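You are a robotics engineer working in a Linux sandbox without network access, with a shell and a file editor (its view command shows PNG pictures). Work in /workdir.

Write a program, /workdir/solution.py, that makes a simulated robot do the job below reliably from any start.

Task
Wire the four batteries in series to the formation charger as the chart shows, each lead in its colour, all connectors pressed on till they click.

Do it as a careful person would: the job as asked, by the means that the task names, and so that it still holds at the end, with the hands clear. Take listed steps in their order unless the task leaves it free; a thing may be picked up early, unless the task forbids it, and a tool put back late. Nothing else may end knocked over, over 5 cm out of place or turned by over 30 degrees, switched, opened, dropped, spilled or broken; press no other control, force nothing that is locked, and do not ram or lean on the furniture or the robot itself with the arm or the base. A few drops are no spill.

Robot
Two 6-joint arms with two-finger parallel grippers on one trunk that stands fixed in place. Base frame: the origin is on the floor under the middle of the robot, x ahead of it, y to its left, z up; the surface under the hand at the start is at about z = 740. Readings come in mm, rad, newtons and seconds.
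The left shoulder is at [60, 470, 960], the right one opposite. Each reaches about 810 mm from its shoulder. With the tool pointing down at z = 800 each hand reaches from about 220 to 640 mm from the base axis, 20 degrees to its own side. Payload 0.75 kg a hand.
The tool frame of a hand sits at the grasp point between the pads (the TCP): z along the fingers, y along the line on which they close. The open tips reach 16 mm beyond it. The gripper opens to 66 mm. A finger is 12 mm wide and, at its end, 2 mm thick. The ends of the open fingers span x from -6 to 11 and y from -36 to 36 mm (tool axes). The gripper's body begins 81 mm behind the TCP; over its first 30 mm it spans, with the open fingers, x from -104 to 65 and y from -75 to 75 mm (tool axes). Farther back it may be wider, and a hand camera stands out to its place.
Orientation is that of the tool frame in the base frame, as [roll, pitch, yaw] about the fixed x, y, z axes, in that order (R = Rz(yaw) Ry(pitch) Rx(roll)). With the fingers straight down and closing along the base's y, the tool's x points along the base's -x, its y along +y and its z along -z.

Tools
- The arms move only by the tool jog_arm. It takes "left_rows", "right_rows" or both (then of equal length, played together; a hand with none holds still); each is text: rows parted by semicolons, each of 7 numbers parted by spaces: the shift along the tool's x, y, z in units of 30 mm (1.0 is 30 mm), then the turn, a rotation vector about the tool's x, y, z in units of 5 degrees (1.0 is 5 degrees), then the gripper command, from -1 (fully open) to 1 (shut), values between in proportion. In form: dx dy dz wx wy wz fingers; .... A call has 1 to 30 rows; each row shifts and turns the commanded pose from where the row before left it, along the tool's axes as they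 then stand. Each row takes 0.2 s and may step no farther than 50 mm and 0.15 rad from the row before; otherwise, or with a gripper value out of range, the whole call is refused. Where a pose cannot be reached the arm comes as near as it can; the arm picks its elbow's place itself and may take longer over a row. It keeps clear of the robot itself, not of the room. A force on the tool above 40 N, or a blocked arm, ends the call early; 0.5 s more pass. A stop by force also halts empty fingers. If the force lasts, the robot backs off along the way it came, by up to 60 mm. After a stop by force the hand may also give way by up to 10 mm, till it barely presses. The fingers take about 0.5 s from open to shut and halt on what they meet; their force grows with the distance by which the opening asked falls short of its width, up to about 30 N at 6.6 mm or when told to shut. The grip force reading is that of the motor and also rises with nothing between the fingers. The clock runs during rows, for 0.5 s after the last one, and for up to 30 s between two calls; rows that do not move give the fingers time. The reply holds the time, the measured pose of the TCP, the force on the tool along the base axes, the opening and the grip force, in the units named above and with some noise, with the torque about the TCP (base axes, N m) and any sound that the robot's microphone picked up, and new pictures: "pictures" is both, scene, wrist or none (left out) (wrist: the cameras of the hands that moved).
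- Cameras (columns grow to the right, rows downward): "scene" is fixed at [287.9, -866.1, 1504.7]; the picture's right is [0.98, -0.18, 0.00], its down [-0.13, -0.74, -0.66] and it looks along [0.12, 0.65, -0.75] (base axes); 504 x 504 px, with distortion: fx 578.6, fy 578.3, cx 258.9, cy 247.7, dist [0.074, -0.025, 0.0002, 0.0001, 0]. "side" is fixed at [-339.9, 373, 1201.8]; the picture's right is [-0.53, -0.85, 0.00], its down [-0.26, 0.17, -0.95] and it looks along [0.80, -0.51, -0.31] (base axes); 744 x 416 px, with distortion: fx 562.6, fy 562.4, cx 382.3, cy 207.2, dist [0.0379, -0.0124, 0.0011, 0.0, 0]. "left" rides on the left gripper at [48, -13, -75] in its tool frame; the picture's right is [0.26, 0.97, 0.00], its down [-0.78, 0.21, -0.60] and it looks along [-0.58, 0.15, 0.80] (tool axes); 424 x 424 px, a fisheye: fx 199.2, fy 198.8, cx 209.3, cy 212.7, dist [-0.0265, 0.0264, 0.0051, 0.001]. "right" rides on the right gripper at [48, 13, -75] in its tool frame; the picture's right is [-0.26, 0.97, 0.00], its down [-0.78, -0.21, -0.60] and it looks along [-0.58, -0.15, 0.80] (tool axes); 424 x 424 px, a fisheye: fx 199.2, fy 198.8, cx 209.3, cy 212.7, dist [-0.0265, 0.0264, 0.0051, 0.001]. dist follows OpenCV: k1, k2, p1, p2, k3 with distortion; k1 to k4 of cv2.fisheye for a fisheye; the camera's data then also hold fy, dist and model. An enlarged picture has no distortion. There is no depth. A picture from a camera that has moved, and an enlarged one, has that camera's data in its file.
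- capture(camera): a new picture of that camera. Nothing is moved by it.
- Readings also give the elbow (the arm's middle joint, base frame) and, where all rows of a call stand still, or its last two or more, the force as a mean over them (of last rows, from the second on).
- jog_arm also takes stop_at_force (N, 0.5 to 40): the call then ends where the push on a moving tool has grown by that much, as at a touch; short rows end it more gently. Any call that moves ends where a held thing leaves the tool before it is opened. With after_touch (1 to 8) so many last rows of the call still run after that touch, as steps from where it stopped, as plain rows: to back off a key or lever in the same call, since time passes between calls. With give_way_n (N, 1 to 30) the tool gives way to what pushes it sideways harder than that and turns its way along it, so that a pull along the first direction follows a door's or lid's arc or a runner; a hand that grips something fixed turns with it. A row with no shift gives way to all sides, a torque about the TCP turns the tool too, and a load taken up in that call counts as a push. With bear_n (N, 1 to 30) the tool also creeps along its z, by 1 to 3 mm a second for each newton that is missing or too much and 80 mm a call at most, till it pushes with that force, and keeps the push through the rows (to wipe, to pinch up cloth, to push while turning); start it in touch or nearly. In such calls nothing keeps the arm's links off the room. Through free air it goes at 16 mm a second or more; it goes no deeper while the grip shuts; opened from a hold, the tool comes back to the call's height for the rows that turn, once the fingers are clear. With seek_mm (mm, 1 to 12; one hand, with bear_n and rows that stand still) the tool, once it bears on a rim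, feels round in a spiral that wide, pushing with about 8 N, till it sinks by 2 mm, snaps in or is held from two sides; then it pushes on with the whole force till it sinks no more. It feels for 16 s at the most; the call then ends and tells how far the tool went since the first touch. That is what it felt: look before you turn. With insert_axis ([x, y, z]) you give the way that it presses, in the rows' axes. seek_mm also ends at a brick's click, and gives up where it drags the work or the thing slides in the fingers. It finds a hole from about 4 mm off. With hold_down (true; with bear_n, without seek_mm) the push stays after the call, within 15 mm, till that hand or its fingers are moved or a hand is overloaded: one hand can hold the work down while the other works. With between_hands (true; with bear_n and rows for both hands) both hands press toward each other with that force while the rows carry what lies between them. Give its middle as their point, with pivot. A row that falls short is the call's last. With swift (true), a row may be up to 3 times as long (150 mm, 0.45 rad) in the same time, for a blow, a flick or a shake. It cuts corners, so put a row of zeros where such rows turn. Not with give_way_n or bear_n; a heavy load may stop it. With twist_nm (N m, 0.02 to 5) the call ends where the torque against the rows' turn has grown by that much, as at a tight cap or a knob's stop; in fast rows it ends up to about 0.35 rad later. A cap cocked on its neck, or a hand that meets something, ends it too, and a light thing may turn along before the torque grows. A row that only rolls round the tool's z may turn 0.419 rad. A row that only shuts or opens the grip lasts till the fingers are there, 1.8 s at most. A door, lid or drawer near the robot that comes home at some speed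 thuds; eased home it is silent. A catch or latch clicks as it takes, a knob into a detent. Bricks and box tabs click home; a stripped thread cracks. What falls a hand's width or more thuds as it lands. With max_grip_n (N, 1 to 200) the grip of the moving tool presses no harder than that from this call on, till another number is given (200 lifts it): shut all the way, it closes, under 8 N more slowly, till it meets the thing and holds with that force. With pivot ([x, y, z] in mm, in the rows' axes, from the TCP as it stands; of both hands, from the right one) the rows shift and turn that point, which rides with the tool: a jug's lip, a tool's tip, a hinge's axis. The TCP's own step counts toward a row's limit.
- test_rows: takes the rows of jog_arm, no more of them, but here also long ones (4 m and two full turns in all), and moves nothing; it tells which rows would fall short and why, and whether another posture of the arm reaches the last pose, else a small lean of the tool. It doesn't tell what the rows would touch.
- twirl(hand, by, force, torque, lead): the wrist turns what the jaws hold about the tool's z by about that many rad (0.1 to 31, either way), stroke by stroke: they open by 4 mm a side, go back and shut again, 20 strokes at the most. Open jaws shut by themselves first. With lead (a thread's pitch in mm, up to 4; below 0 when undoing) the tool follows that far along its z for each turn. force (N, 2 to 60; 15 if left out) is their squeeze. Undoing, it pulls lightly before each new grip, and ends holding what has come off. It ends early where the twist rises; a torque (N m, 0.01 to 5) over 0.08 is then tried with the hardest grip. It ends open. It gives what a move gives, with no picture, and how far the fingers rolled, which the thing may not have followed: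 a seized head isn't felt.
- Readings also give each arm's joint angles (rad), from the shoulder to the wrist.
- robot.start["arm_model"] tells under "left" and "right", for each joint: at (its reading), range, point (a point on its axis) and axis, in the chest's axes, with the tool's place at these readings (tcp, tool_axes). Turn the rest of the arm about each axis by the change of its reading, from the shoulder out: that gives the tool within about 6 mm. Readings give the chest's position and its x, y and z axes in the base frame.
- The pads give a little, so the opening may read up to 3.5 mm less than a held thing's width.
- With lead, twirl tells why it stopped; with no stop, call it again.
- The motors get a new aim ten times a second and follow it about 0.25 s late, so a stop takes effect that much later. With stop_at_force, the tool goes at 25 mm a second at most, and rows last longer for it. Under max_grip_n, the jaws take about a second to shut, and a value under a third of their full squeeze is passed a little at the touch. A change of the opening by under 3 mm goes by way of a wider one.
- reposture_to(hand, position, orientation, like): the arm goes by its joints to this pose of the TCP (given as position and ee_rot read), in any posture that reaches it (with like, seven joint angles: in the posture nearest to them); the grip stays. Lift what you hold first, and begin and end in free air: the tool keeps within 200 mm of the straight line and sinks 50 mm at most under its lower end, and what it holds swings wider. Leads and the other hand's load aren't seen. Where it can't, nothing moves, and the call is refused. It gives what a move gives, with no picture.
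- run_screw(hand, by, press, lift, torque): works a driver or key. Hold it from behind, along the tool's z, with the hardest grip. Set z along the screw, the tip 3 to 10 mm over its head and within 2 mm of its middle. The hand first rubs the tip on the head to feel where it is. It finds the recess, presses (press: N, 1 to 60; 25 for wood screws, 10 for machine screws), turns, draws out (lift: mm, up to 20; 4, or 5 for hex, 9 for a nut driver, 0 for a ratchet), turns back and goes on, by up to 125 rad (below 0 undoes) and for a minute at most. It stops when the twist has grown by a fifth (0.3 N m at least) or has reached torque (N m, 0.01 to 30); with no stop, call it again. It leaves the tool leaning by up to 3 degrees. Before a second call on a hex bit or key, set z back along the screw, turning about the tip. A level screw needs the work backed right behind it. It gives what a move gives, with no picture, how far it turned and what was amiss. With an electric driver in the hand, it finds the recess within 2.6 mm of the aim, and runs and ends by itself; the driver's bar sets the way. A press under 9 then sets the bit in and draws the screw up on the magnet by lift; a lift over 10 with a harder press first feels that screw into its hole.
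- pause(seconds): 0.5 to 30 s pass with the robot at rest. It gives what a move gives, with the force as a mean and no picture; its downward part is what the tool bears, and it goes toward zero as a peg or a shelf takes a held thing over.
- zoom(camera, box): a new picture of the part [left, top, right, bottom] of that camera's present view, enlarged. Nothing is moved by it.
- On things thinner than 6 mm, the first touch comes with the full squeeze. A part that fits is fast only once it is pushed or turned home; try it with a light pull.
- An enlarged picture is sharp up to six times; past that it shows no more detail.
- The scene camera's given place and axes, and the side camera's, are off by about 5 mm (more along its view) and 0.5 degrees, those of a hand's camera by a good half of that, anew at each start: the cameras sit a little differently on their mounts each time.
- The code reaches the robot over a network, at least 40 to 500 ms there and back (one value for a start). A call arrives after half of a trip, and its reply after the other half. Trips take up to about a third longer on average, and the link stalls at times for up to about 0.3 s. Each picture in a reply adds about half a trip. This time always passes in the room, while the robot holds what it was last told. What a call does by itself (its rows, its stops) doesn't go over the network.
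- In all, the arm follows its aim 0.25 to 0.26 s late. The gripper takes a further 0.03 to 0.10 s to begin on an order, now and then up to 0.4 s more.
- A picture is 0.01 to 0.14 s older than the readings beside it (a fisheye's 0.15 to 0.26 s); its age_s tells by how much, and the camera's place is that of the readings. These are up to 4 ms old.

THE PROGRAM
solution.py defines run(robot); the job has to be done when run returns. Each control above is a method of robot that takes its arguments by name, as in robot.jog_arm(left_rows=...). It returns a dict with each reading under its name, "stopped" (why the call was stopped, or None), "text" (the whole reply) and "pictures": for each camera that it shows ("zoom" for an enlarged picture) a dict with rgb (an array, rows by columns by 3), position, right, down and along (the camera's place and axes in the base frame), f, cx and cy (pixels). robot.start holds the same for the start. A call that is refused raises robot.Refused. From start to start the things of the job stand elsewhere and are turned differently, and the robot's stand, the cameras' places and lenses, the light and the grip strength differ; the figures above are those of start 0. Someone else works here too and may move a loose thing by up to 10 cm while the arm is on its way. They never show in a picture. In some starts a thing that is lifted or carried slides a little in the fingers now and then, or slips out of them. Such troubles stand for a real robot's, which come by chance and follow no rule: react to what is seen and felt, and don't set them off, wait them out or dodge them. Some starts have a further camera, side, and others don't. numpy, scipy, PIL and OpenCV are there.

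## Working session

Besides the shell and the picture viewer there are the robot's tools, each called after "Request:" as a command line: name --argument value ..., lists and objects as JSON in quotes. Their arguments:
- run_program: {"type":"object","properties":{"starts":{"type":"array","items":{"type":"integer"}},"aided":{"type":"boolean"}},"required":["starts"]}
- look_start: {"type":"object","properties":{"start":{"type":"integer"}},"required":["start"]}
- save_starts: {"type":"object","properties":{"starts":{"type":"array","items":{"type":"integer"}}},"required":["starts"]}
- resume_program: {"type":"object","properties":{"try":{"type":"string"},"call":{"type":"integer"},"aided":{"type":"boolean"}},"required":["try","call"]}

Start 0 reads:
time: 0.0
left_position: [348.4, 48.4, 1017.4]
left_ee_rot: [3.126, -0.01, 3.136]
left_ft_force: [0.3, 0.1, 0.6]
left_wrist_torque: [0.03, -0.02, -0.02]
left_width: 65.9
left_finger_force: 0.0
left_joint angles: [0.97, 0.595, 0.0, 0.834, 0.002, 1.731, 0.965]
left_elbow: [183.0, 290.0, 1175.0]
right_position: [331.4, -253.8, 1081.7]
right_ee_rot: [-3.134, -0.012, -3.14]
right_ft_force: [0.4, 0.2, -0.5]
right_wrist_torque: [0.02, 0.0, 0.02]
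right_width: 65.9
right_finger_force: 0.1
right_joint angles: [0.672, -0.03, 0.0, 1.534, 0.003, 1.653, 0.67]
right_elbow: [100.0, -438.0, 1262.0]
chest position: [-0.1, -0.0, 959.9]
chest axes: [[1.0, -0.0004, 0.0], [0.0004, 1.0, 0.0], [0.0, 0.0, 1.0]]
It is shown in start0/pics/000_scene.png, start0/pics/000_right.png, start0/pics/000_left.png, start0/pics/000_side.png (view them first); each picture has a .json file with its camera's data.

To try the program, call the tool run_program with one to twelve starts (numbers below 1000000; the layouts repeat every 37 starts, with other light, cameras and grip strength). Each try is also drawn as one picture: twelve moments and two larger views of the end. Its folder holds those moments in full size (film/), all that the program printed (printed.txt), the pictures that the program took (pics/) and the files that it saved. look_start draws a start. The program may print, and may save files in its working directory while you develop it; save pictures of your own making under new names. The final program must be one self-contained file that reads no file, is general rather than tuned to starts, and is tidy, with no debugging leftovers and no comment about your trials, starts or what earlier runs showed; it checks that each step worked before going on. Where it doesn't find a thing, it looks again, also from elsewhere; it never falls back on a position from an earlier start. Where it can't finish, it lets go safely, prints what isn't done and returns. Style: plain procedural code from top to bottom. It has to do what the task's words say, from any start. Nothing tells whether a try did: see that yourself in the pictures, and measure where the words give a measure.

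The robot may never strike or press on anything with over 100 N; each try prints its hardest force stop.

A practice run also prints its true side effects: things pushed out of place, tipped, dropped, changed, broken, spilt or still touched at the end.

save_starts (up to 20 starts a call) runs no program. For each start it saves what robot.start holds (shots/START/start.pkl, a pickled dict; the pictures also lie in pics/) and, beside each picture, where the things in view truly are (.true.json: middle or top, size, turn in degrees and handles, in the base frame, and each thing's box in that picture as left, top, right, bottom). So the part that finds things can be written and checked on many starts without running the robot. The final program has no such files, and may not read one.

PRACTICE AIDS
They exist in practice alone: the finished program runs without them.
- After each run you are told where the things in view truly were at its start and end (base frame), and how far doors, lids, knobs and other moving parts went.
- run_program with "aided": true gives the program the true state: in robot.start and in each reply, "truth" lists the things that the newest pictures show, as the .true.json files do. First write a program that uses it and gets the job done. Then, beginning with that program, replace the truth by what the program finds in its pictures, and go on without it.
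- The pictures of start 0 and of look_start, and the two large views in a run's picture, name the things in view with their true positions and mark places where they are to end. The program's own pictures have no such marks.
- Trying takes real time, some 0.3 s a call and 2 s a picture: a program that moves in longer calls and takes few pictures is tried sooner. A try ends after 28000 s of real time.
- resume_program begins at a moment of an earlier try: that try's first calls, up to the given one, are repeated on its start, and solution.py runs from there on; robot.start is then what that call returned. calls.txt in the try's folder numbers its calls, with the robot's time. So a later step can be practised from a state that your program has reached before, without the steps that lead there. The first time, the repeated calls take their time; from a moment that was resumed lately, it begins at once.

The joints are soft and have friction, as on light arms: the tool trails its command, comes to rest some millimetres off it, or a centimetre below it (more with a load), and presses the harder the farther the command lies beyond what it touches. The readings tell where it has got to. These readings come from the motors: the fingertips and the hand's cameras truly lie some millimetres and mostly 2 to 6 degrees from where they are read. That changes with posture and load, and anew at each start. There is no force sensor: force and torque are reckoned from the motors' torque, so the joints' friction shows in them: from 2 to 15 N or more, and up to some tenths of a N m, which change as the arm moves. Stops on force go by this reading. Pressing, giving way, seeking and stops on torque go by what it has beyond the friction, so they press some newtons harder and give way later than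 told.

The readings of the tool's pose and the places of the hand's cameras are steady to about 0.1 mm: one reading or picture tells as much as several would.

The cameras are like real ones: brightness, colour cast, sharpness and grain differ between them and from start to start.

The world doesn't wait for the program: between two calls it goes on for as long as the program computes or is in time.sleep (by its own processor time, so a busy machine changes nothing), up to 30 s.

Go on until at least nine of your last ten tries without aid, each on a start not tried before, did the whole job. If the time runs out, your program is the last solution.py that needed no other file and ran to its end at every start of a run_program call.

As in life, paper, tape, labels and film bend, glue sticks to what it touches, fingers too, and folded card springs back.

```bash
cd /workdir; ls -laR . | head -50; cat start0/pics/*.json; nproc; free -g; python3 -c "import numpy, scipy, cv2, PIL; print(numpy.__version__, scipy.__version__, cv2.__version__, PIL.__version__)"; pip list 2>/dev/null
```

```text
.:
total 16
drwxr-xr-x  4 agent agent 4096 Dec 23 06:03 .
drwxr-xr-x 22 root  root  4096 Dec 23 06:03 ..
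drwxr-xr-x  2 agent agent 4096 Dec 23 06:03 pics
drwxr-xr-x  3 agent agent 4096 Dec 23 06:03 start0

./pics:
total 8
drwxr-xr-x 2 agent agent 4096 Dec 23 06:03 .
drwxr-xr-x 4 agent agent 4096 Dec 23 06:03 ..

./start0:
total 12
drwxr-xr-x 3 agent agent 4096 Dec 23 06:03 .
drwxr-xr-x 4 agent agent 4096 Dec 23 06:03 ..
drwxr-xr-x 2 agent agent 4096 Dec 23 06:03 pics

./start0/pics:
total 1284
drwxr-xr-x 2 agent agent   4096 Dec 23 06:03 .
drwxr-xr-x 3 agent agent   4096 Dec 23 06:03 ..
-rw-r--r-- 1 agent agent    270 Jan  1  1970 000_left.json
-rw-r--r-- 1 agent agent 244868 Jan  1  1970 000_left.png
-rw-r--r-- 1 agent agent    273 Jan  1  1970 000_right.json
-rw-r--r-- 1 agent agent 269917 Jan  1  1970 000_right.png
-rw-r--r-- 1 agent agent    273 Jan  1  1970 000_scene.json
-rw-r--r-- 1 agent agent 334233 Jan  1  1970 000_scene.png
-rw-r--r-- 1 agent agent    272 Jan  1  1970 000_side.json
-rw-r--r-- 1 agent agent 434292 Jan  1  1970 000_side.png
{"position": [301.1, 35.1, 1092.7], "right": [-0.2511, 0.9678, 0.0152], "down": [0.7827, 0.1937, 0.5914], "along": [0.5694, 0.1604, -0.8062], "f": 199.2, "cx": 209.3, "cy": 212.7, "fy": 198.8, "dist": [-0.0265, 0.0264, 0.0051, 0.001], "model": "fisheye", "age_s": 0.163}{"position": [284.4, -240.7, 1157.2], "right": [0.2549, 0.9669, -0.012], "down": [0.7828, -0.1991, 0.5895], "along": [0.5675, -0.1597, -0.8076], "f": 199.2, "cx": 209.3, "cy": 212.7, "fy": 198.8, "dist": [-0.0265, 0.0264, 0.0051, 0.001], "model": "fisheye", "age_s": 0.253}{"position": [287.9, -866.1, 1504.7], "right": [0.9839, -0.1787, 0.0], "down": [-0.1339, -0.7372, -0.6623], "along": [0.1184, 0.6516, -0.7493], "f": 578.6, "cx": 258.9, "cy": 247.7, "fy": 578.3, "dist": [0.074, -0.025, 0.0002, 0.0001, 0], "model": "radial", "age_s": 0.095}{"position": [-339.9, 373.0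, 1201.8], "right": [-0.5343, -0.8453, 0.0], "down": [-0.2618, 0.1655, -0.9508], "along": [0.8037, -0.508, -0.3097], "f": 562.6, "cx": 382.3, "cy": 207.2, "fy": 562.4, "dist": [0.0379, -0.0124, 0.0011, 0.0, 0], "model": "radial", "age_s": 0.092}2
               total        used        free      shared  buff/cache   available
Mem:               3           0           3           0           0           3
Swap:              0           0           0
2.3.5 1.16.1 4.12.0 12.3.0
```

View /workdir/start0/pics/000_scene.png

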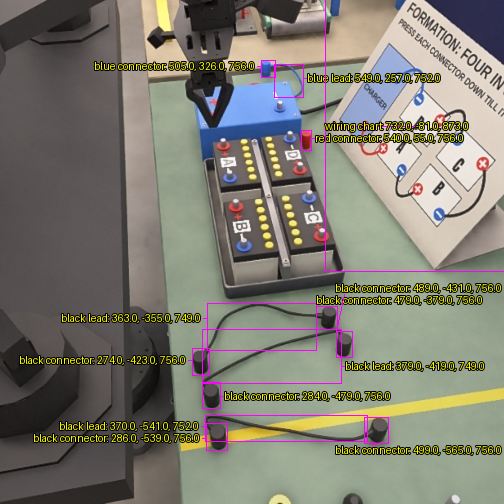

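View /workdir/start0/pics/000_right.png

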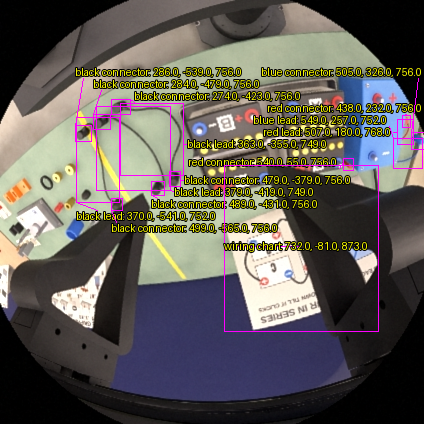

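View /workdir/start0/pics/000_left.png

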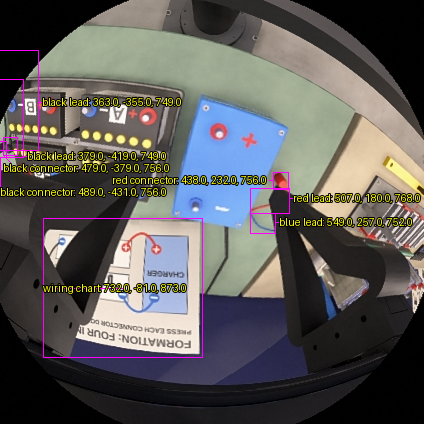

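View /workdir/start0/pics/000_side.png

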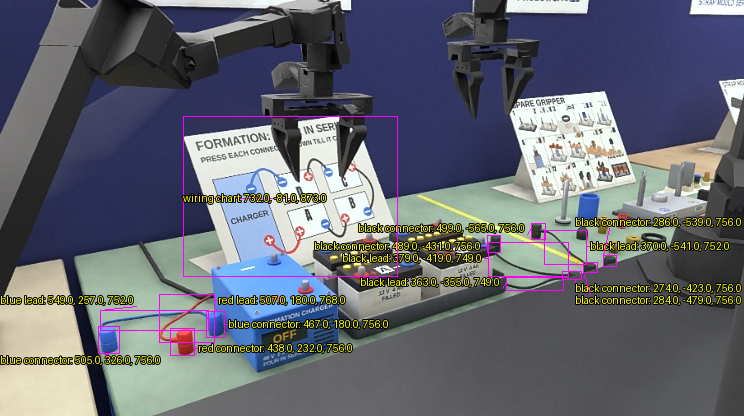

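Request:
save_starts --starts '[0,1,2,3,4,5,6,7,8,9,10,11,12,13,14,15,16,17,18,19]'

```text
shots/0: start.pkl, pics/000_scene.true.json, pics/000_right.true.json, pics/000_left.true.json, pics/000_side.true.json
shots/1: start.pkl, pics/000_scene.true.json, pics/000_right.true.json, pics/000_left.true.json, pics/000_side.true.json
shots/2: start.pkl, pics/000_scene.true.json, pics/000_right.true.json, pics/000_left.true.json, pics/000_side.true.json
shots/3: start.pkl, pics/000_scene.true.json, pics/000_right.true.json, pics/000_left.true.json, pics/000_side.true.json
shots/4: start.pkl, pics/000_scene.true.json, pics/000_right.true.json, pics/000_left.true.json, pics/000_side.true.json
shots/5: start.pkl, pics/000_scene.true.json, pics/000_right.true.json, pics/000_left.true.json, pics/000_side.true.json
shots/6: start.pkl, pics/000_scene.true.json, pics/000_right.true.json, pics/000_left.true.json, pics/000_side.true.json
shots/7: start.pkl, pics/000_scene.true.json, pics/000_right.true.json, pics/000_left.true.json, pics/000_side.true.json
shots/8: start.pkl, pics/000_scene.true.json, pics/000_right.true.json, pics/000_left.true.json, pics/000_side.true.json
shots/9: start.pkl, pics/000_scene.true.json, pics/000_right.true.json, pics/000_left.true.json, pics/000_side.true.json
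shots/10: start.pkl, pics/000_scene.true.json, pics/000_right.true.json, pics/000_left.true.json, pics/000_side.true.json
shots/11: start.pkl, pics/000_scene.true.json, pics/000_right.true.json, pics/000_left.true.json, pics/000_side.true.json
shots/12: start.pkl, pics/000_scene.true.json, pics/000_right.true.json, pics/000_left.true.json, pics/000_side.true.json
shots/13: start.pkl, pics/000_scene.true.json, pics/000_right.true.json, pics/000_left.true.json, pics/000_side.true.json
shots/14: start.pkl, pics/000_scene.true.json, pics/000_right.true.json, pics/000_left.true.json, pics/000_side.true.json
shots/15: start.pkl, pics/000_scene.true.json, pics/000_right.true.json, pics/000_left.true.json, pics/000_side.true.json
shots/16: start.pkl, pics/000_scene.true.json, pics/000_right.true.json, pics/000_left.true.json, pics/000_side.true.json
shots/17: start.pkl, pics/000_scene.true.json, pics/000_right.true.json, pics/000_left.true.json, pics/000_side.true.json
shots/18: start.pkl, pics/000_scene.true.json, pics/000_right.true.json, pics/000_left.true.json, pics/000_side.true.json
shots/19: start.pkl, pics/000_scene.true.json, pics/000_right.true.json, pics/000_left.true.json, pics/000_side.true.json
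```

Request:
save_starts --starts '[20,21,22,23,24,25,26,27,28,29,30,31,32,33,34,35,36,37,38,39]'

```text
shots/20: start.pkl, pics/000_scene.true.json, pics/000_right.true.json, pics/000_left.true.json, pics/000_side.true.json
shots/21: start.pkl, pics/000_scene.true.json, pics/000_right.true.json, pics/000_left.true.json, pics/000_side.true.json
shots/22: start.pkl, pics/000_scene.true.json, pics/000_right.true.json, pics/000_left.true.json, pics/000_side.true.json
shots/23: start.pkl, pics/000_scene.true.json, pics/000_right.true.json, pics/000_left.true.json, pics/000_side.true.json
shots/24: start.pkl, pics/000_scene.true.json, pics/000_right.true.json, pics/000_left.true.json, pics/000_side.true.json
shots/25: start.pkl, pics/000_scene.true.json, pics/000_right.true.json, pics/000_left.true.json, pics/000_side.true.json
shots/26: start.pkl, pics/000_scene.true.json, pics/000_right.true.json, pics/000_left.true.json, pics/000_side.true.json
shots/27: start.pkl, pics/000_scene.true.json, pics/000_right.true.json, pics/000_left.true.json, pics/000_side.true.json
shots/28: start.pkl, pics/000_scene.true.json, pics/000_right.true.json, pics/000_left.true.json, pics/000_side.true.json
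shots/29: start.pkl, pics/000_scene.true.json, pics/000_right.true.json, pics/000_left.true.json, pics/000_side.true.json
shots/30: start.pkl, pics/000_scene.true.json, pics/000_right.true.json, pics/000_left.true.json, pics/000_side.true.json
shots/31: start.pkl, pics/000_scene.true.json, pics/000_right.true.json, pics/000_left.true.json, pics/000_side.true.json
shots/32: start.pkl, pics/000_scene.true.json, pics/000_right.true.json, pics/000_left.true.json, pics/000_side.true.json
shots/33: start.pkl, pics/000_scene.true.json, pics/000_right.true.json, pics/000_left.true.json, pics/000_side.true.json
shots/34: start.pkl, pics/000_scene.true.json, pics/000_right.true.json, pics/000_left.true.json, pics/000_side.true.json
shots/35: start.pkl, pics/000_scene.true.json, pics/000_right.true.json, pics/000_left.true.json, pics/000_side.true.json
shots/36: start.pkl, pics/000_scene.true.json, pics/000_right.true.json, pics/000_left.true.json, pics/000_side.true.json
shots/37: start.pkl, pics/000_scene.true.json, pics/000_right.true.json, pics/000_left.true.json, pics/000_side.true.json
shots/38: start.pkl, pics/000_scene.true.json, pics/000_right.true.json, pics/000_left.true.json, pics/000_side.true.json
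shots/39: start.pkl, pics/000_scene.true.json, pics/000_right.true.json, pics/000_left.true.json, pics/000_side.true.json
```

```bash
cd /workdir; ls shots/0 shots/0/pics; for c in scene left right side; do echo $c; cat shots/0/pics/000_$c.true.json; echo; done; python3 -c "
import pickle
s=pickle.load(open('shots/0/start.pkl','rb'))
for k,v in s.items():
    if k=='pictures':
        for c,p in v.items(): print(c,{a:(b if a!='rgb' else b.shape) for a,b in p.items()})
    else: print(k,':',v)
"
```

```text
shots/0:
pics
start.pkl

shots/0/pics:
000_left.json
000_left.png
000_left.true.json
000_right.json
000_right.png
000_right.true.json
000_scene.json
000_scene.png
000_scene.true.json
000_side.json
000_side.png
000_side.true.json
scene
{"time_s": 0.0, "things": [{"name": "red lead", "centre": [507.0, 180.0, 768.0], "corners": [[532.0, 71.0, 760.0], [532.0, 71.0, 760.0], [467.0, 260.0, 763.0], [446.0, 248.0, 760.0]], "top_z": 776.0}, {"name": "red connector", "centre": [438.0, 232.0, 756.0], "size": [22.0, 22.0, 33.0], "yaw": 63.0, "tilt": 0, "foot_top_z": [740.0, 773.0]}, {"name": "red connector", "centre": [540.0, 55.0, 756.0], "size": [22.0, 22.0, 33.0], "yaw": 117.0, "tilt": 0, "foot_top_z": [740.0, 773.0], "box": [301, 130, 311, 150]}, {"name": "black lead", "centre": [363.0, -355.0, 749.0], "corners": [[285.0, -409.0, 760.0], [461.0, -375.0, 760.0], [461.0, -375.0, 760.0], [314.0, -350.0, 745.0]], "top_z": 761.0, "box": [207, 303, 316, 350]}, {"name": "black connector", "centre": [274.0, -423.0, 756.0], "size": [22.0, 22.0, 33.0], "yaw": 53.0, "tilt": 0, "foot_top_z": [740.0, 773.0], "box": [192, 348, 209, 375]}, {"name": "black connector", "centre": [479.0, -379.0, 756.0], "size": [22.0, 22.0, 33.0], "yaw": 169.0, "tilt": 0, "foot_top_z": [740.0, 773.0], "box":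 [316, 306, 337, 329]}, {"name": "black lead", "centre": [379.0, -419.0, 749.0], "corners": [[277.0, -462.0, 760.0], [488.0, -413.0, 760.0], [488.0, -407.0, 761.0], [275.0, -458.0, 761.0]], "top_z": 761.0, "box": [202, 329, 341, 383]}, {"name": "black connector", "centre": [284.0, -479.0, 756.0], "size": [22.0, 22.0, 33.0], "yaw": 112.0, "tilt": 0, "foot_top_z": [740.0, 773.0], "box": [202, 382, 220, 408]}, {"name": "black connector", "centre": [489.0, -431.0, 756.0], "size": [22.0, 22.0, 33.0], "yaw": 91.0, "tilt": 0, "foot_top_z": [740.0, 773.0], "box": [336, 331, 352, 357]}, {"name": "black lead", "centre": [370.0, -541.0, 752.0], "corners": [[482.0, -571.0, 760.0], [482.0, -571.0, 760.0], [277.0, -508.0, 753.0], [273.0, -520.0, 761.0]], "top_z": 761.0, "box": [205, 415, 367, 441]}, {"name": "black connector", "centre": [499.0, -565.0, 756.0], "size": [22.0, 22.0, 33.0], "yaw": -162.0, "tilt": 0, "foot_top_z": [740.0, 773.0], "box": [364, 417, 388, 443]}, {"name": "black connector", "centre": [286.0, -539.0, 756.0], "size": [22.0, 22.0, 33.0], "yaw": 123.0, "tilt": 0, "foot_top_z": [740.0, 773.0], "box": [206, 423, 227, 450]}, {"name": "blue lead", "centre": [549.0, 257.0, 752.0], "corners": [[524.0, 198.0, 756.0], [572.0, 310.0, 751.0], [523.0, 329.0, 760.0], [484.0, 184.0, 760.0]], "top_z": 761.0, "box": [274, 64, 303, 97]}, {"name": "blue connector", "centre": [467.0, 180.0, 756.0], "size": [22.0, 22.0, 33.0], "yaw": 15.0, "tilt": 0, "foot_top_z": [740.0, 773.0]}, {"name": "blue connector", "centre": [505.0, 326.0, 756.0], "size": [22.0, 22.0, 33.0], "yaw": 8.0, "tilt": 0, "foot_top_z": [740.0, 773.0], "box": [261, 60, 275, 77]}, {"name": "wiring chart", "centre": [732.0, -81.0, 873.0], "size": [420.0, 193.0, 265.0], "yaw": -78.0, "tilt": 0, "foot_top_z": [740.0, 1005.0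], "box": [325, -11, 523, 271]}]}
left
{"time_s": 0.0, "things": [{"name": "red lead", "centre": [507.0, 180.0, 768.0], "corners": [[532.0, 71.0, 760.0], [532.0, 71.0, 760.0], [467.0, 260.0, 763.0], [446.0, 248.0, 760.0]], "top_z": 776.0, "box": [250, 188, 289, 213]}, {"name": "red connector", "centre": [438.0, 232.0, 756.0], "size": [22.0, 22.0, 33.0], "yaw": 63.0, "tilt": 0, "foot_top_z": [740.0, 773.0], "box": [273, 172, 288, 189]}, {"name": "red connector", "centre": [540.0, 55.0, 756.0], "size": [22.0, 22.0, 33.0], "yaw": 117.0, "tilt": 0, "foot_top_z": [740.0, 773.0]}, {"name": "black lead", "centre": [363.0, -355.0, 749.0], "corners": [[285.0, -409.0, 760.0], [461.0, -375.0, 760.0], [461.0, -375.0, 760.0], [314.0, -350.0, 745.0]], "top_z": 761.0, "box": [-17, 50, 38, 150]}, {"name": "black connector", "centre": [274.0, -423.0, 756.0], "size": [22.0, 22.0, 33.0], "yaw": 53.0, "tilt": 0, "foot_top_z": [740.0, 773.0]}, {"name": "black connector", "centre": [479.0, -379.0, 756.0], "size": [22.0, 22.0, 33.0], "yaw": 169.0, "tilt": 0, "foot_top_z": [740.0, 773.0], "box": [3, 137, 17, 155]}, {"name": "black lead", "centre": [379.0, -419.0, 749.0], "corners": [[277.0, -462.0, 760.0], [488.0, -413.0, 760.0], [488.0, -407.0, 761.0], [275.0, -458.0, 761.0]], "top_z": 761.0, "box": [-18, 79, 23, 157]}, {"name": "black connector", "centre": [284.0, -479.0, 756.0], "size": [22.0, 22.0, 33.0], "yaw": 112.0, "tilt": 0, "foot_top_z": [740.0, 773.0]}, {"name": "black connector", "centre": [489.0, -431.0, 756.0], "size": [22.0, 22.0, 33.0], "yaw": 91.0, "tilt": 0, "foot_top_z": [740.0, 773.0], "box": [-10, 141, 6, 157]}, {"name": "black lead", "centre": [370.0, -541.0, 752.0], "corners": [[482.0, -571.0, 760.0], [482.0, -571.0, 760.0], [277.0, -508.0, 753.0], [273.0, -520.0, 761.0]],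 "top_z": 761.0}, {"name": "black connector", "centre": [499.0, -565.0, 756.0], "size": [22.0, 22.0, 33.0], "yaw": -162.0, "tilt": 0, "foot_top_z": [740.0, 773.0]}, {"name": "black connector", "centre": [286.0, -539.0, 756.0], "size": [22.0, 22.0, 33.0], "yaw": 123.0, "tilt": 0, "foot_top_z": [740.0, 773.0]}, {"name": "blue lead", "centre": [549.0, 257.0, 752.0], "corners": [[524.0, 198.0, 756.0], [572.0, 310.0, 751.0], [523.0, 329.0, 760.0], [484.0, 184.0, 760.0]], "top_z": 761.0, "box": [250, 213, 275, 233]}, {"name": "blue connector", "centre": [467.0, 180.0, 756.0], "size": [22.0, 22.0, 33.0], "yaw": 15.0, "tilt": 0, "foot_top_z": [740.0, 773.0]}, {"name": "blue connector", "centre": [505.0, 326.0, 756.0], "size": [22.0, 22.0, 33.0], "yaw": 8.0, "tilt": 0, "foot_top_z": [740.0, 773.0]}, {"name": "wiring chart", "centre": [732.0, -81.0, 873.0], "size": [420.0, 193.0, 265.0], "yaw": -78.0, "tilt": 0, "foot_top_z": [740.0, 1005.0], "box": [43, 218, 202, 357]}]}
right
{"time_s": 0.0, "things": [{"name": "red lead", "centre": [507.0, 180.0, 768.0], "corners": [[532.0, 71.0, 760.0], [532.0, 71.0, 760.0], [467.0, 260.0, 763.0], [446.0, 248.0, 760.0]], "top_z": 776.0, "box": [397, 119, 413, 144]}, {"name": "red connector", "centre": [438.0, 232.0, 756.0], "size": [22.0, 22.0, 33.0], "yaw": 63.0, "tilt": 0, "foot_top_z": [740.0, 773.0], "box": [402, 115, 410, 127]}, {"name": "red connector", "centre": [540.0, 55.0, 756.0], "size": [22.0, 22.0, 33.0], "yaw": 117.0, "tilt": 0, "foot_top_z": [740.0, 773.0], "box": [343, 158, 353, 170]}, {"name": "black lead", "centre": [363.0, -355.0, 749.0], "corners": [[285.0, -409.0, 760.0], [461.0, -375.0, 760.0], [461.0, -375.0, 760.0], [314.0, -350.0, 745.0]], "top_z": 761.0, "box": [120, 103, 183, 175]}, {"name": "black connector", "centre":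 [274.0, -423.0, 756.0], "size": [22.0, 22.0, 33.0], "yaw": 53.0, "tilt": 0, "foot_top_z": [740.0, 773.0], "box": [111, 99, 130, 114]}, {"name": "black connector", "centre": [479.0, -379.0, 756.0], "size": [22.0, 22.0, 33.0], "yaw": 169.0, "tilt": 0, "foot_top_z": [740.0, 773.0], "box": [169, 171, 180, 186]}, {"name": "black lead", "centre": [379.0, -419.0, 749.0], "corners": [[277.0, -462.0, 760.0], [488.0, -413.0, 760.0], [488.0, -407.0, 761.0], [275.0, -458.0, 761.0]], "top_z": 761.0, "box": [96, 106, 170, 190]}, {"name": "black connector", "centre": [284.0, -479.0, 756.0], "size": [22.0, 22.0, 33.0], "yaw": 112.0, "tilt": 0, "foot_top_z": [740.0, 773.0], "box": [93, 114, 110, 129]}, {"name": "black connector", "centre": [489.0, -431.0, 756.0], "size": [22.0, 22.0, 33.0], "yaw": 91.0, "tilt": 0, "foot_top_z": [740.0, 773.0], "box": [151, 181, 164, 195]}, {"name": "black lead", "centre": [370.0, -541.0, 752.0], "corners": [[482.0, -571.0, 760.0], [482.0, -571.0, 760.0], [277.0, -508.0, 753.0], [273.0, -520.0, 761.0]], "top_z": 761.0, "box": [76, 117, 119, 202]}, {"name": "black connector", "centre": [499.0, -565.0, 756.0], "size": [22.0, 22.0, 33.0], "yaw": -162.0, "tilt": 0, "foot_top_z": [740.0, 773.0], "box": [111, 198, 122, 210]}, {"name": "black connector", "centre": [286.0, -539.0, 756.0], "size": [22.0, 22.0, 33.0], "yaw": 123.0, "tilt": 0, "foot_top_z": [740.0, 773.0], "box": [75, 125, 91, 141]}, {"name": "blue lead", "centre": [549.0, 257.0, 752.0], "corners": [[524.0, 198.0, 756.0], [572.0, 310.0, 751.0], [523.0, 329.0, 760.0], [484.0, 184.0, 760.0]], "top_z": 761.0, "box": [393, 138, 422, 168]}, {"name": "blue connector", "centre": [467.0, 180.0, 756.0], "size": [22.0, 22.0, 33.0], "yaw": 15.0, "tilt": 0, "foot_top_z": [740.0, 773.0]}, {"name": "blue connector",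 "centre": [505.0, 326.0, 756.0], "size": [22.0, 22.0, 33.0], "yaw": 8.0, "tilt": 0, "foot_top_z": [740.0, 773.0], "box": [411, 132, 426, 149]}, {"name": "wiring chart", "centre": [732.0, -81.0, 873.0], "size": [420.0, 193.0, 265.0], "yaw": -78.0, "tilt": 0, "foot_top_z": [740.0, 1005.0], "box": [224, 165, 378, 331]}]}
side
{"time_s": 0.0, "things": [{"name": "red lead", "centre": [507.0, 180.0, 768.0], "corners": [[532.0, 71.0, 760.0], [532.0, 71.0, 760.0], [467.0, 260.0, 763.0], [446.0, 248.0, 760.0]], "top_z": 776.0, "box": [159, 294, 214, 342]}, {"name": "red connector", "centre": [438.0, 232.0, 756.0], "size": [22.0, 22.0, 33.0], "yaw": 63.0, "tilt": 0, "foot_top_z": [740.0, 773.0], "box": [170, 328, 194, 355]}, {"name": "red connector", "centre": [540.0, 55.0, 756.0], "size": [22.0, 22.0, 33.0], "yaw": 117.0, "tilt": 0, "foot_top_z": [740.0, 773.0]}, {"name": "black lead", "centre": [363.0, -355.0, 749.0], "corners": [[285.0, -409.0, 760.0], [461.0, -375.0, 760.0], [461.0, -375.0, 760.0], [314.0, -350.0, 745.0]], "top_z": 761.0, "box": [506, 277, 563, 290]}, {"name": "black connector", "centre": [274.0, -423.0, 756.0], "size": [22.0, 22.0, 33.0], "yaw": 53.0, "tilt": 0, "foot_top_z": [740.0, 773.0], "box": [562, 271, 581, 279]}, {"name": "black connector", "centre": [479.0, -379.0, 756.0], "size": [22.0, 22.0, 33.0], "yaw": 169.0, "tilt": 0, "foot_top_z": [740.0, 773.0]}, {"name": "black lead", "centre": [379.0, -419.0, 749.0], "corners": [[277.0, -462.0, 760.0], [488.0, -413.0, 760.0], [488.0, -407.0, 761.0], [275.0, -458.0, 761.0]], "top_z": 761.0, "box": [488, 242, 568, 276]}, {"name": "black connector", "centre": [284.0, -479.0, 756.0], "size": [22.0, 22.0, 33.0], "yaw": 112.0, "tilt": 0, "foot_top_z": [740.0, 773.0], "box": [583, 262, 597, 272]}, {"name": "black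 connector", "centre": [489.0, -431.0, 756.0], "size": [22.0, 22.0, 33.0], "yaw": 91.0, "tilt": 0, "foot_top_z": [740.0, 773.0], "box": [487, 235, 500, 252]}, {"name": "black lead", "centre": [370.0, -541.0, 752.0], "corners": [[482.0, -571.0, 760.0], [482.0, -571.0, 760.0], [277.0, -508.0, 753.0], [273.0, -520.0, 761.0]], "top_z": 761.0, "box": [544, 230, 586, 264]}, {"name": "black connector", "centre": [499.0, -565.0, 756.0], "size": [22.0, 22.0, 33.0], "yaw": -162.0, "tilt": 0, "foot_top_z": [740.0, 773.0], "box": [531, 223, 545, 239]}, {"name": "black connector", "centre": [286.0, -539.0, 756.0], "size": [22.0, 22.0, 33.0], "yaw": 123.0, "tilt": 0, "foot_top_z": [740.0, 773.0], "box": [603, 255, 616, 266]}, {"name": "blue lead", "centre": [549.0, 257.0, 752.0], "corners": [[524.0, 198.0, 756.0], [572.0, 310.0, 751.0], [523.0, 329.0, 760.0], [484.0, 184.0, 760.0]], "top_z": 761.0, "box": [100, 310, 208, 330]}, {"name": "blue connector", "centre": [467.0, 180.0, 756.0], "size": [22.0, 22.0, 33.0], "yaw": 15.0, "tilt": 0, "foot_top_z": [740.0, 773.0], "box": [206, 311, 224, 337]}, {"name": "blue connector", "centre": [505.0, 326.0, 756.0], "size": [22.0, 22.0, 33.0], "yaw": 8.0, "tilt": 0, "foot_top_z": [740.0, 773.0], "box": [98, 326, 119, 353]}, {"name": "wiring chart", "centre": [732.0, -81.0, 873.0], "size": [420.0, 193.0, 265.0], "yaw": -78.0, "tilt": 0, "foot_top_z": [740.0, 1005.0], "box": [183, 116, 397, 276]}]}
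stopped : None
text : time: 0.0
left_position: [348.4, 48.4, 1017.4]
left_ee_rot: [3.126, -0.01, 3.136]
left_ft_force: [0.3, 0.1, 0.6]
left_wrist_torque: [0.03, -0.02, -0.02]
left_width: 65.9
left_finger_force: 0.0
left_joint angles: [0.97, 0.595, 0.0, 0.834, 0.002, 1.731, 0.965]
left_elbow: [183.0, 290.0, 1175.0]
right_position: [331.4, -253.8, 1081.7]
right_ee_rot: [-3.134, -0.012, -3.14]
right_ft_force: [0.4, 0.2, -0.5]
right_wrist_torque: [0.02, 0.0, 0.02]
right_width: 65.9
right_finger_force: 0.1
right_joint angles: [0.672, -0.03, 0.0, 1.534, 0.003, 1.653, 0.67]
right_elbow: [100.0, -438.0, 1262.0]
chest position: [-0.1, -0.0, 959.9]
chest axes: [[1.0, -0.0004, 0.0], [0.0004, 1.0, 0.0], [0.0, 0.0, 1.0]]
time : 0.0
left_position : [348.4, 48.4, 1017.4]
left_ee_rot : [3.126, -0.01, 3.136]
left_ft_force : [0.3, 0.1, 0.6]
left_wrist_torque : [0.03, -0.02, -0.02]
left_width : 65.9
left_finger_force : 0.0
left_joint angles : [0.97, 0.595, 0.0, 0.834, 0.002, 1.731, 0.965]
left_elbow : [183.0, 290.0, 1175.0]
right_position : [331.4, -253.8, 1081.7]
right_ee_rot : [-3.134, -0.012, -3.14]
right_ft_force : [0.4, 0.2, -0.5]
right_wrist_torque : [0.02, 0.0, 0.02]
right_width : 65.9
right_finger_force : 0.1
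right_joint angles : [0.672, -0.03, 0.0, 1.534, 0.003, 1.653, 0.67]
right_elbow : [100.0, -438.0, 1262.0]
chest position : [-0.1, -0.0, 959.9]
chest axes : [[1.0, -0.0004, 0.0], [0.0004, 1.0, 0.0], [0.0, 0.0, 1.0]]
scene {'position': array([ 287.9, -866.1, 1504.7]), 'right': array([ 0.9839, -0.1787,  0.    ]), 'down': array([-0.1339, -0.7372, -0.6623]), 'along': array([ 0.1184,  0.6516, -0.7493]), 'f': 578.6, 'cx': 258.9, 'cy': 247.7, 'fy': 578.3, 'dist': array([ 0.074 , -0.025 ,  0.0002,  0.0001,  0.    ]), 'model': 'radial', 'age_s': 0.095, 'rgb': (504, 504, 3)}
right {'position': array([ 284.4, -240.7, 1157.2]), 'right': array([ 0.2549,  0.9669, -0.012 ]), 'down': array([ 0.7828, -0.1991,  0.5895]), 'along': array([ 0.5675, -0.1597, -0.8076]), 'f': 199.2, 'cx': 209.3, 'cy': 212.7, 'fy': 198.8, 'dist': array([-0.0265,  0.0264,  0.0051,  0.001 ]), 'model': 'fisheye', 'age_s': 0.253, 'rgb': (424, 424, 3)}
left {'position': array([ 301.1,   35.1, 1092.7]), 'right': array([-0.2511,  0.9678,  0.0152]), 'down': array([0.7827, 0.1937, 0.5914]), 'along': array([ 0.5694,  0.1604, -0.8062]), 'f': 199.2, 'cx': 209.3, 'cy': 212.7, 'fy': 198.8, 'dist': array([-0.0265,  0.0264,  0.0051,  0.001 ]), 'model': 'fisheye', 'age_s': 0.163, 'rgb': (424, 424, 3)}
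side {'position': array([-339.9,  373. , 1201.8]), 'right': array([-0.5343, -0.8453,  0.    ]), 'down': array([-0.2618,  0.1655, -0.9508]), 'along': array([ 0.8037, -0.508 , -0.3097]), 'f': 562.6, 'cx': 382.3, 'cy': 207.2, 'fy': 562.4, 'dist': array([ 0.0379, -0.0124,  0.0011,  0.    ,  0.    ]), 'model': 'radial', 'age_s': 0.092, 'rgb': (416, 744, 3)}
arm_model : {'left': {'at': [0.97058, 0.59551, 0.0, 0.83427, 0.00122, 1.73102, 0.96517], 'range': [[-3.05433, 3.05433], [-1.81514, 1.22173], [0.0, 0.0], [0.03491, 3.10669], [-3.05433, 3.05433], [-1.8326, 2.19911], [-3.05433, 3.05433]], 'point': [[60.0, 470.0, -48.1], [60.0, 470.0, 0.0], [60.0, 470.0, 0.0], [182.9, 290.5, 215.0], [294.8, 127.1, 243.1], [350.7, 45.4, 257.1], [349.4, 47.0, 152.4]], 'axis': [[0.0, 0.0, -1.0], [0.8252, 0.5649, 0.0], [0.0, 0.0, 0.0], [0.8252, 0.5649, 0.0], [-0.5593, 0.817, -0.1405], [0.8253, 0.5648, -0.0012], [0.0118, -0.0152, 0.9998]], 'slides': [False, False, False, False, False, False, False], 'tcp': [348.4, 48.4, 57.4], 'tool_axes': [[-0.9999, 0.0046, 0.0111], [0.0048, 0.9999, 0.0152], [-0.011, 0.0152, -0.9998]]}, 'right': {'at': [0.67143, -0.02915, 0.0, 1.5338, 0.00262, 1.6523, 0.66933], 'range': [[-3.05433, 3.05433], [-1.81514, 1.22173], [0.0, 0.0], [0.03491, 3.10669], [-3.05433, 3.05433], [-1.8326, 2.19911], [-3.05433, 3.05433]], 'point': [[60.0, -470.0, -48.0], [60.0, -470.0, 0.0], [60.0, -470.0, 0.0], [99.8, -438.4, 301.6], [256.0, -314.3, 314.8], [334.1, -252.2, 321.4], [332.7, -253.0, 216.7]], 'axis': [[0.0, 0.0, 1.0], [-0.6221, 0.7829, 0.0], [0.0, 0.0, 0.0], [-0.6221, 0.7829, 0.0], [0.7812, 0.6207, 0.0661], [-0.6222, 0.7828, 0.0027], [-0.0136, -0.0074, -0.9999]], 'slides': [False, False, False, False, False, False, False], 'tcp': [331.5, -253.7, 121.7], 'tool_axes': [[-0.9999, -0.0014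, 0.0128], [-0.0015, 1.0, -0.0074], [-0.0128, -0.0074, -0.9999]]}}
```

```bash
cd /workdir; mkdir -p view; cat > sheet.py <<'E'
import pickle, numpy as np, cv2, sys
from PIL import Image
def load(i): return pickle.load(open(f'shots/{i}/start.pkl','rb'))
for k in range(0,40,12):
    ims=[]
    for i in range(k,min(k+12,40)):
        s=load(i); im=s['pictures']['scene']['rgb'].copy()
        cv2.putText(im,str(i),(5,30),0,1,(255,255,0),2)
        ims.append(im)
    while len(ims)<12: ims.append(np.zeros_like(ims[0]))
    Image.fromarray(np.vstack([np.hstack(ims[j:j+4]) for j in range(0,12,4)])).save(f'view/scene{k}.png')
for i in range(40):
    s=load(i); p=s['pictures']
    print(i,list(p), p['scene']['position'], p['scene']['along'], p['scene']['f'], p['scene']['rgb'].shape, s['left_position'], s['right_position'], s['chest position'])
E
python3 sheet.py
```

```text
0 ['scene', 'right', 'left', 'side'] [ 287.9 -866.1 1504.7] [ 0.1184  0.6516 -0.7493] 578.6 (504, 504, 3) [348.4, 48.4, 1017.4] [331.4, -253.8, 1081.7] [-0.1, -0.0, 959.9]
1 ['scene', 'right', 'left', 'side'] [ 735.8 -816.3 1864.6] [-0.2547  0.5977 -0.7601] 680.2 (504, 504, 3) [333.2, 115.8, 1039.4] [328.8, -128.8, 1035.7] [0.0, 0.0, 960.3]
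2 ['scene', 'right', 'left', 'side'] [ 412.2  702.9 1409. ] [-0.021  -0.791  -0.6115] 509.2 (504, 504, 3) [285.8, 34.5, 1058.7] [306.5, -343.1, 1036.1] [-0.0, -0.0, 960.0]
3 ['scene', 'right', 'left', 'side'] [ 439.  -744.2 1457.2] [-0.0014  0.7698 -0.6383] 540.5 (504, 504, 3) [274.7, 88.5, 1063.1] [318.8, -151.7, 1047.1] [-0.1, -0.2, 960.2]
4 ['scene', 'right', 'left', 'side'] [ 278.1  184.3 1795.8] [ 0.2073 -0.1768 -0.9622] 508.0 (504, 504, 3) [328.8, 128.0, 986.8] [295.1, -194.4, 1092.1] [-0.1, -0.1, 960.0]
5 ['scene', 'right', 'left', 'side'] [  78.7 -714.9 1512.6] [ 0.331   0.5832 -0.7418] 535.5 (504, 504, 3) [277.7, 78.8, 1053.8] [296.7, -192.8, 1099.5] [-0.0, -0.0, 960.1]
6 ['scene', 'right', 'left', 'side'] [  79.5 -828.2 1180.4] [ 0.3681  0.8287 -0.4216] 571.3 (504, 504, 3) [330.2, 124.5, 986.9] [310.1, -168.3, 1057.6] [-0.1, -0.1, 960.0]
7 ['scene', 'right', 'left', 'side'] [  87.9 -190.5 2147.1] [ 0.2173  0.1182 -0.9689] 680.2 (504, 504, 3) [349.8, 39.9, 1031.6] [446.4, -362.6, 1052.7] [-0.1, -0.1, 959.9]
8 ['scene', 'right', 'left', 'side'] [ 233.  -710.  1489.3] [ 0.1791  0.6707 -0.7198] 516.0 (504, 504, 3) [328.5, 129.9, 1047.9] [311.0, -167.6, 1076.2] [-0.1, 0.0, 960.1]
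9 ['scene', 'right', 'left', 'side'] [ 136.2 -970.1 1418.5] [ 0.3052  0.7496 -0.5873] 582.8 (504, 504, 3) [288.2, 8.6, 1060.8] [331.4, -307.7, 1077.6] [-0.1, -0.1, 960.1]
10 ['scene', 'right', 'left', 'side'] [ 162.1 -268.7 2159.9] [ 0.1669  0.1403 -0.976 ] 675.0 (504, 504, 3) [343.5, 79.2, 1033.1] [284.7, -209.5, 1115.5] [0.1, 0.0, 960.1]
11 ['scene', 'right', 'left', 'side'] [ 203.1  702.  1885.6] [ 0.2085 -0.5849 -0.7839] 674.4 (504, 504, 3) [345.1, 70.4, 986.2] [421.0, -266.0, 1012.5] [-0.0, 0.0, 959.9]
12 ['scene', 'right', 'left', 'side'] [ 186.6 -242.9 2172. ] [ 0.2238  0.0998 -0.9695] 680.2 (504, 504, 3) [341.8, 85.8, 1020.7] [334.6, -250.4, 1095.0] [0.1, -0.2, 960.0]
13 ['scene', 'right', 'left', 'side'] [ 448.7  692.2 1402.1] [ 0.0794 -0.7915 -0.606 ] 523.9 (504, 504, 3) [342.0, 82.9, 1025.0] [414.2, -329.7, 1058.2] [0.1, 0.2, 960.0]
14 ['scene', 'right', 'left', 'side'] [ 255.7  810.7 1832.7] [ 0.1584 -0.6546 -0.7392] 680.2 (504, 504, 3) [348.2, 51.4, 985.7] [332.9, -253.3, 1107.7] [-0.1, 0.0, 960.0]
15 ['scene', 'right', 'left', 'side'] [ 261.1  -70.7 1824.7] [ 0.1195 -0.1435 -0.9824] 498.1 (504, 504, 3) [287.9, -9.3, 1023.1] [318.6, -435.6, 1022.7] [0.1, -0.0, 960.1]
16 ['scene', 'right', 'left', 'side'] [ 819.1 -577.4 1558.8] [-0.4258  0.5049 -0.7508] 483.6 (504, 504, 3) [329.3, 126.6, 987.3] [326.5, -133.5, 1049.9] [-0.0, 0.0, 960.0]
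17 ['scene', 'right', 'left', 'side'] [  74.  -833.7 1402.9] [ 0.411   0.6497 -0.6395] 640.0 (504, 504, 3) [351.4, 19.1, 985.5] [345.4, -396.7, 1098.4] [-0.0, 0.1, 959.9]
18 ['scene', 'right', 'left', 'side'] [ 157.8  776.3 1084.4] [ 0.3205 -0.904  -0.2829] 579.8 (504, 504, 3) [351.2, 24.9, 985.7] [334.9, -249.7, 1063.2] [-0.1, 0.0, 959.9]
19 ['scene', 'right', 'left', 'side'] [ -18.4  449.3 1948.7] [ 0.3234 -0.4751 -0.8184] 676.4 (504, 504, 3) [352.4, -1.4, 985.3] [357.5, -471.2, 1061.0] [0.1, 0.3, 960.2]
20 ['scene', 'right', 'left', 'side'] [ 674.4  838.6 1770.2] [-0.2409 -0.6588 -0.7127] 680.2 (504, 504, 3) [350.8, 31.6, 986.2] [351.7, -224.9, 1036.3] [0.0, -0.0, 959.9]
21 ['scene', 'right', 'left', 'side'] [ 195.1  658.5 1377.4] [ 0.3214 -0.7366 -0.5951] 527.7 (504, 504, 3) [282.0, 62.5, 1047.6] [400.9, -328.2, 1011.8] [-0.0, 0.1, 960.1]
22 ['scene', 'right', 'left', 'side'] [ 255.2 -843.3 1493.5] [ 0.2183  0.6515 -0.7266] 515.3 (504, 504, 3) [351.1, 26.0, 1010.6] [380.4, -391.6, 1071.5] [-0.1, 0.1, 960.1]
23 ['scene', 'right', 'left', 'side'] [  114.4 -1005.9  1714.5] [ 0.2887  0.6844 -0.6696] 680.2 (504, 504, 3) [287.0, 26.5, 1045.8] [298.6, -189.8, 1095.6] [-0.0, -0.0, 960.1]
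24 ['scene', 'right', 'left', 'side'] [ 454.5 -313.5 2205.6] [-0.0466  0.1314 -0.9902] 680.2 (504, 504, 3) [351.8, 2.9, 985.2] [391.3, -334.1, 1063.9] [-0.1, -0.0, 960.0]
25 ['scene', 'right', 'left', 'side'] [ 502.9  -20.  1858.2] [-0.12   -0.0749 -0.9899] 534.0 (504, 504, 3) [346.8, 61.4, 1034.2] [328.0, -259.0, 1095.8] [0.2, -0.0, 960.2]
26 ['scene', 'right', 'left', 'side'] [ 827.1  947.1 1683.7] [-0.3408 -0.6683 -0.6612] 680.2 (504, 504, 3) [329.9, 123.8, 987.2] [329.4, -125.0, 1035.3] [-0.1, -0.0, 960.1]
27 ['scene', 'right', 'left', 'side'] [ 161.7  684.5 1458.2] [ 0.3662 -0.6543 -0.6616] 518.5 (504, 504, 3) [326.9, 131.7, 1008.6] [331.9, -117.8, 987.1] [0.0, 0.1, 959.8]
28 ['scene', 'right', 'left', 'side'] [ 364.8  675.6 1462.5] [ 0.1171 -0.7376 -0.665 ] 496.8 (504, 504, 3) [284.6, 46.7, 1071.7] [307.0, -175.0, 1064.9] [0.1, 0.1, 960.0]
29 ['scene', 'right', 'left', 'side'] [ 605.4  737.4 1888. ] [-0.1385 -0.6009 -0.7872] 674.3 (504, 504, 3) [341.3, 89.5, 1026.7] [449.3, -378.7, 1041.4] [-0.1, 0.0, 960.0]
30 ['scene', 'right', 'left', 'side'] [ 228.8  719.6 1510.6] [ 0.2803 -0.6817 -0.6758] 520.1 (504, 504, 3) [335.8, 106.9, 986.7] [320.0, -149.9, 1058.9] [0.0, 0.0, 959.9]
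31 ['scene', 'right', 'left', 'side'] [-224.2 -410.  1595.7] [ 0.5433  0.4061 -0.7348] 523.5 (504, 504, 3) [346.7, 63.3, 1014.2] [364.7, -277.9, 1024.6] [-0.1, -0.0, 959.8]
32 ['scene', 'right', 'left', 'side'] [  54.9 -192.7 2124.5] [ 0.2329  0.0876 -0.9685] 655.5 (504, 504, 3) [286.5, 27.4, 1034.3] [403.5, -418.4, 1057.2] [-0.0, -0.2, 960.0]
33 ['scene', 'right', 'left', 'side'] [ 525.5   14.9 2196.3] [-0.0606 -0.0842 -0.9946] 677.2 (504, 504, 3) [345.2, 71.4, 1032.8] [422.5, -389.1, 1011.8] [-0.2, -0.0, 959.9]
34 ['scene', 'right', 'left', 'side'] [ 243.5  215.3 1802.2] [ 0.2198 -0.194  -0.9561] 505.8 (504, 504, 3) [276.4, 85.3, 1069.5] [264.2, -117.2, 1088.8] [0.0, 0.1, 959.8]
35 ['scene', 'right', 'left', 'side'] [ 221.1 -157.  1821.8] [ 0.2605  0.1131 -0.9588] 498.9 (504, 504, 3) [273.5, 94.2, 1066.5] [317.0, -155.2, 1054.9] [0.0, -0.1, 959.9]
36 ['scene', 'right', 'left', 'side'] [ 255.5 -318.6 1809.6] [ 0.2216  0.1764 -0.959 ] 500.1 (504, 504, 3) [283.4, 53.4, 1067.2] [341.3, -240.8, 1071.5] [0.0, -0.1, 960.0]
37 ['scene', 'right', 'left', 'side'] [ 303.1 -887.2 1479.2] [ 0.1084  0.7016 -0.7043] 521.5 (504, 504, 3) [285.0, 42.2, 1038.8] [344.0, -322.5, 1117.1] [-0.1, 0.2, 959.9]
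38 ['scene', 'right', 'left', 'side'] [ 175.7  728.5 1523.3] [ 0.306  -0.6675 -0.6788] 536.9 (504, 504, 3) [327.2, 132.4, 1036.9] [333.9, -112.3, 987.5] [-0.1, -0.1, 960.0]
39 ['scene', 'right', 'left', 'side'] [  31.5 -844.1 1387. ] [ 0.41    0.6434 -0.6465] 584.2 (504, 504, 3) [351.4, 13.8, 985.1] [376.1, -322.5, 1115.6] [0.0, -0.1, 959.9]
```

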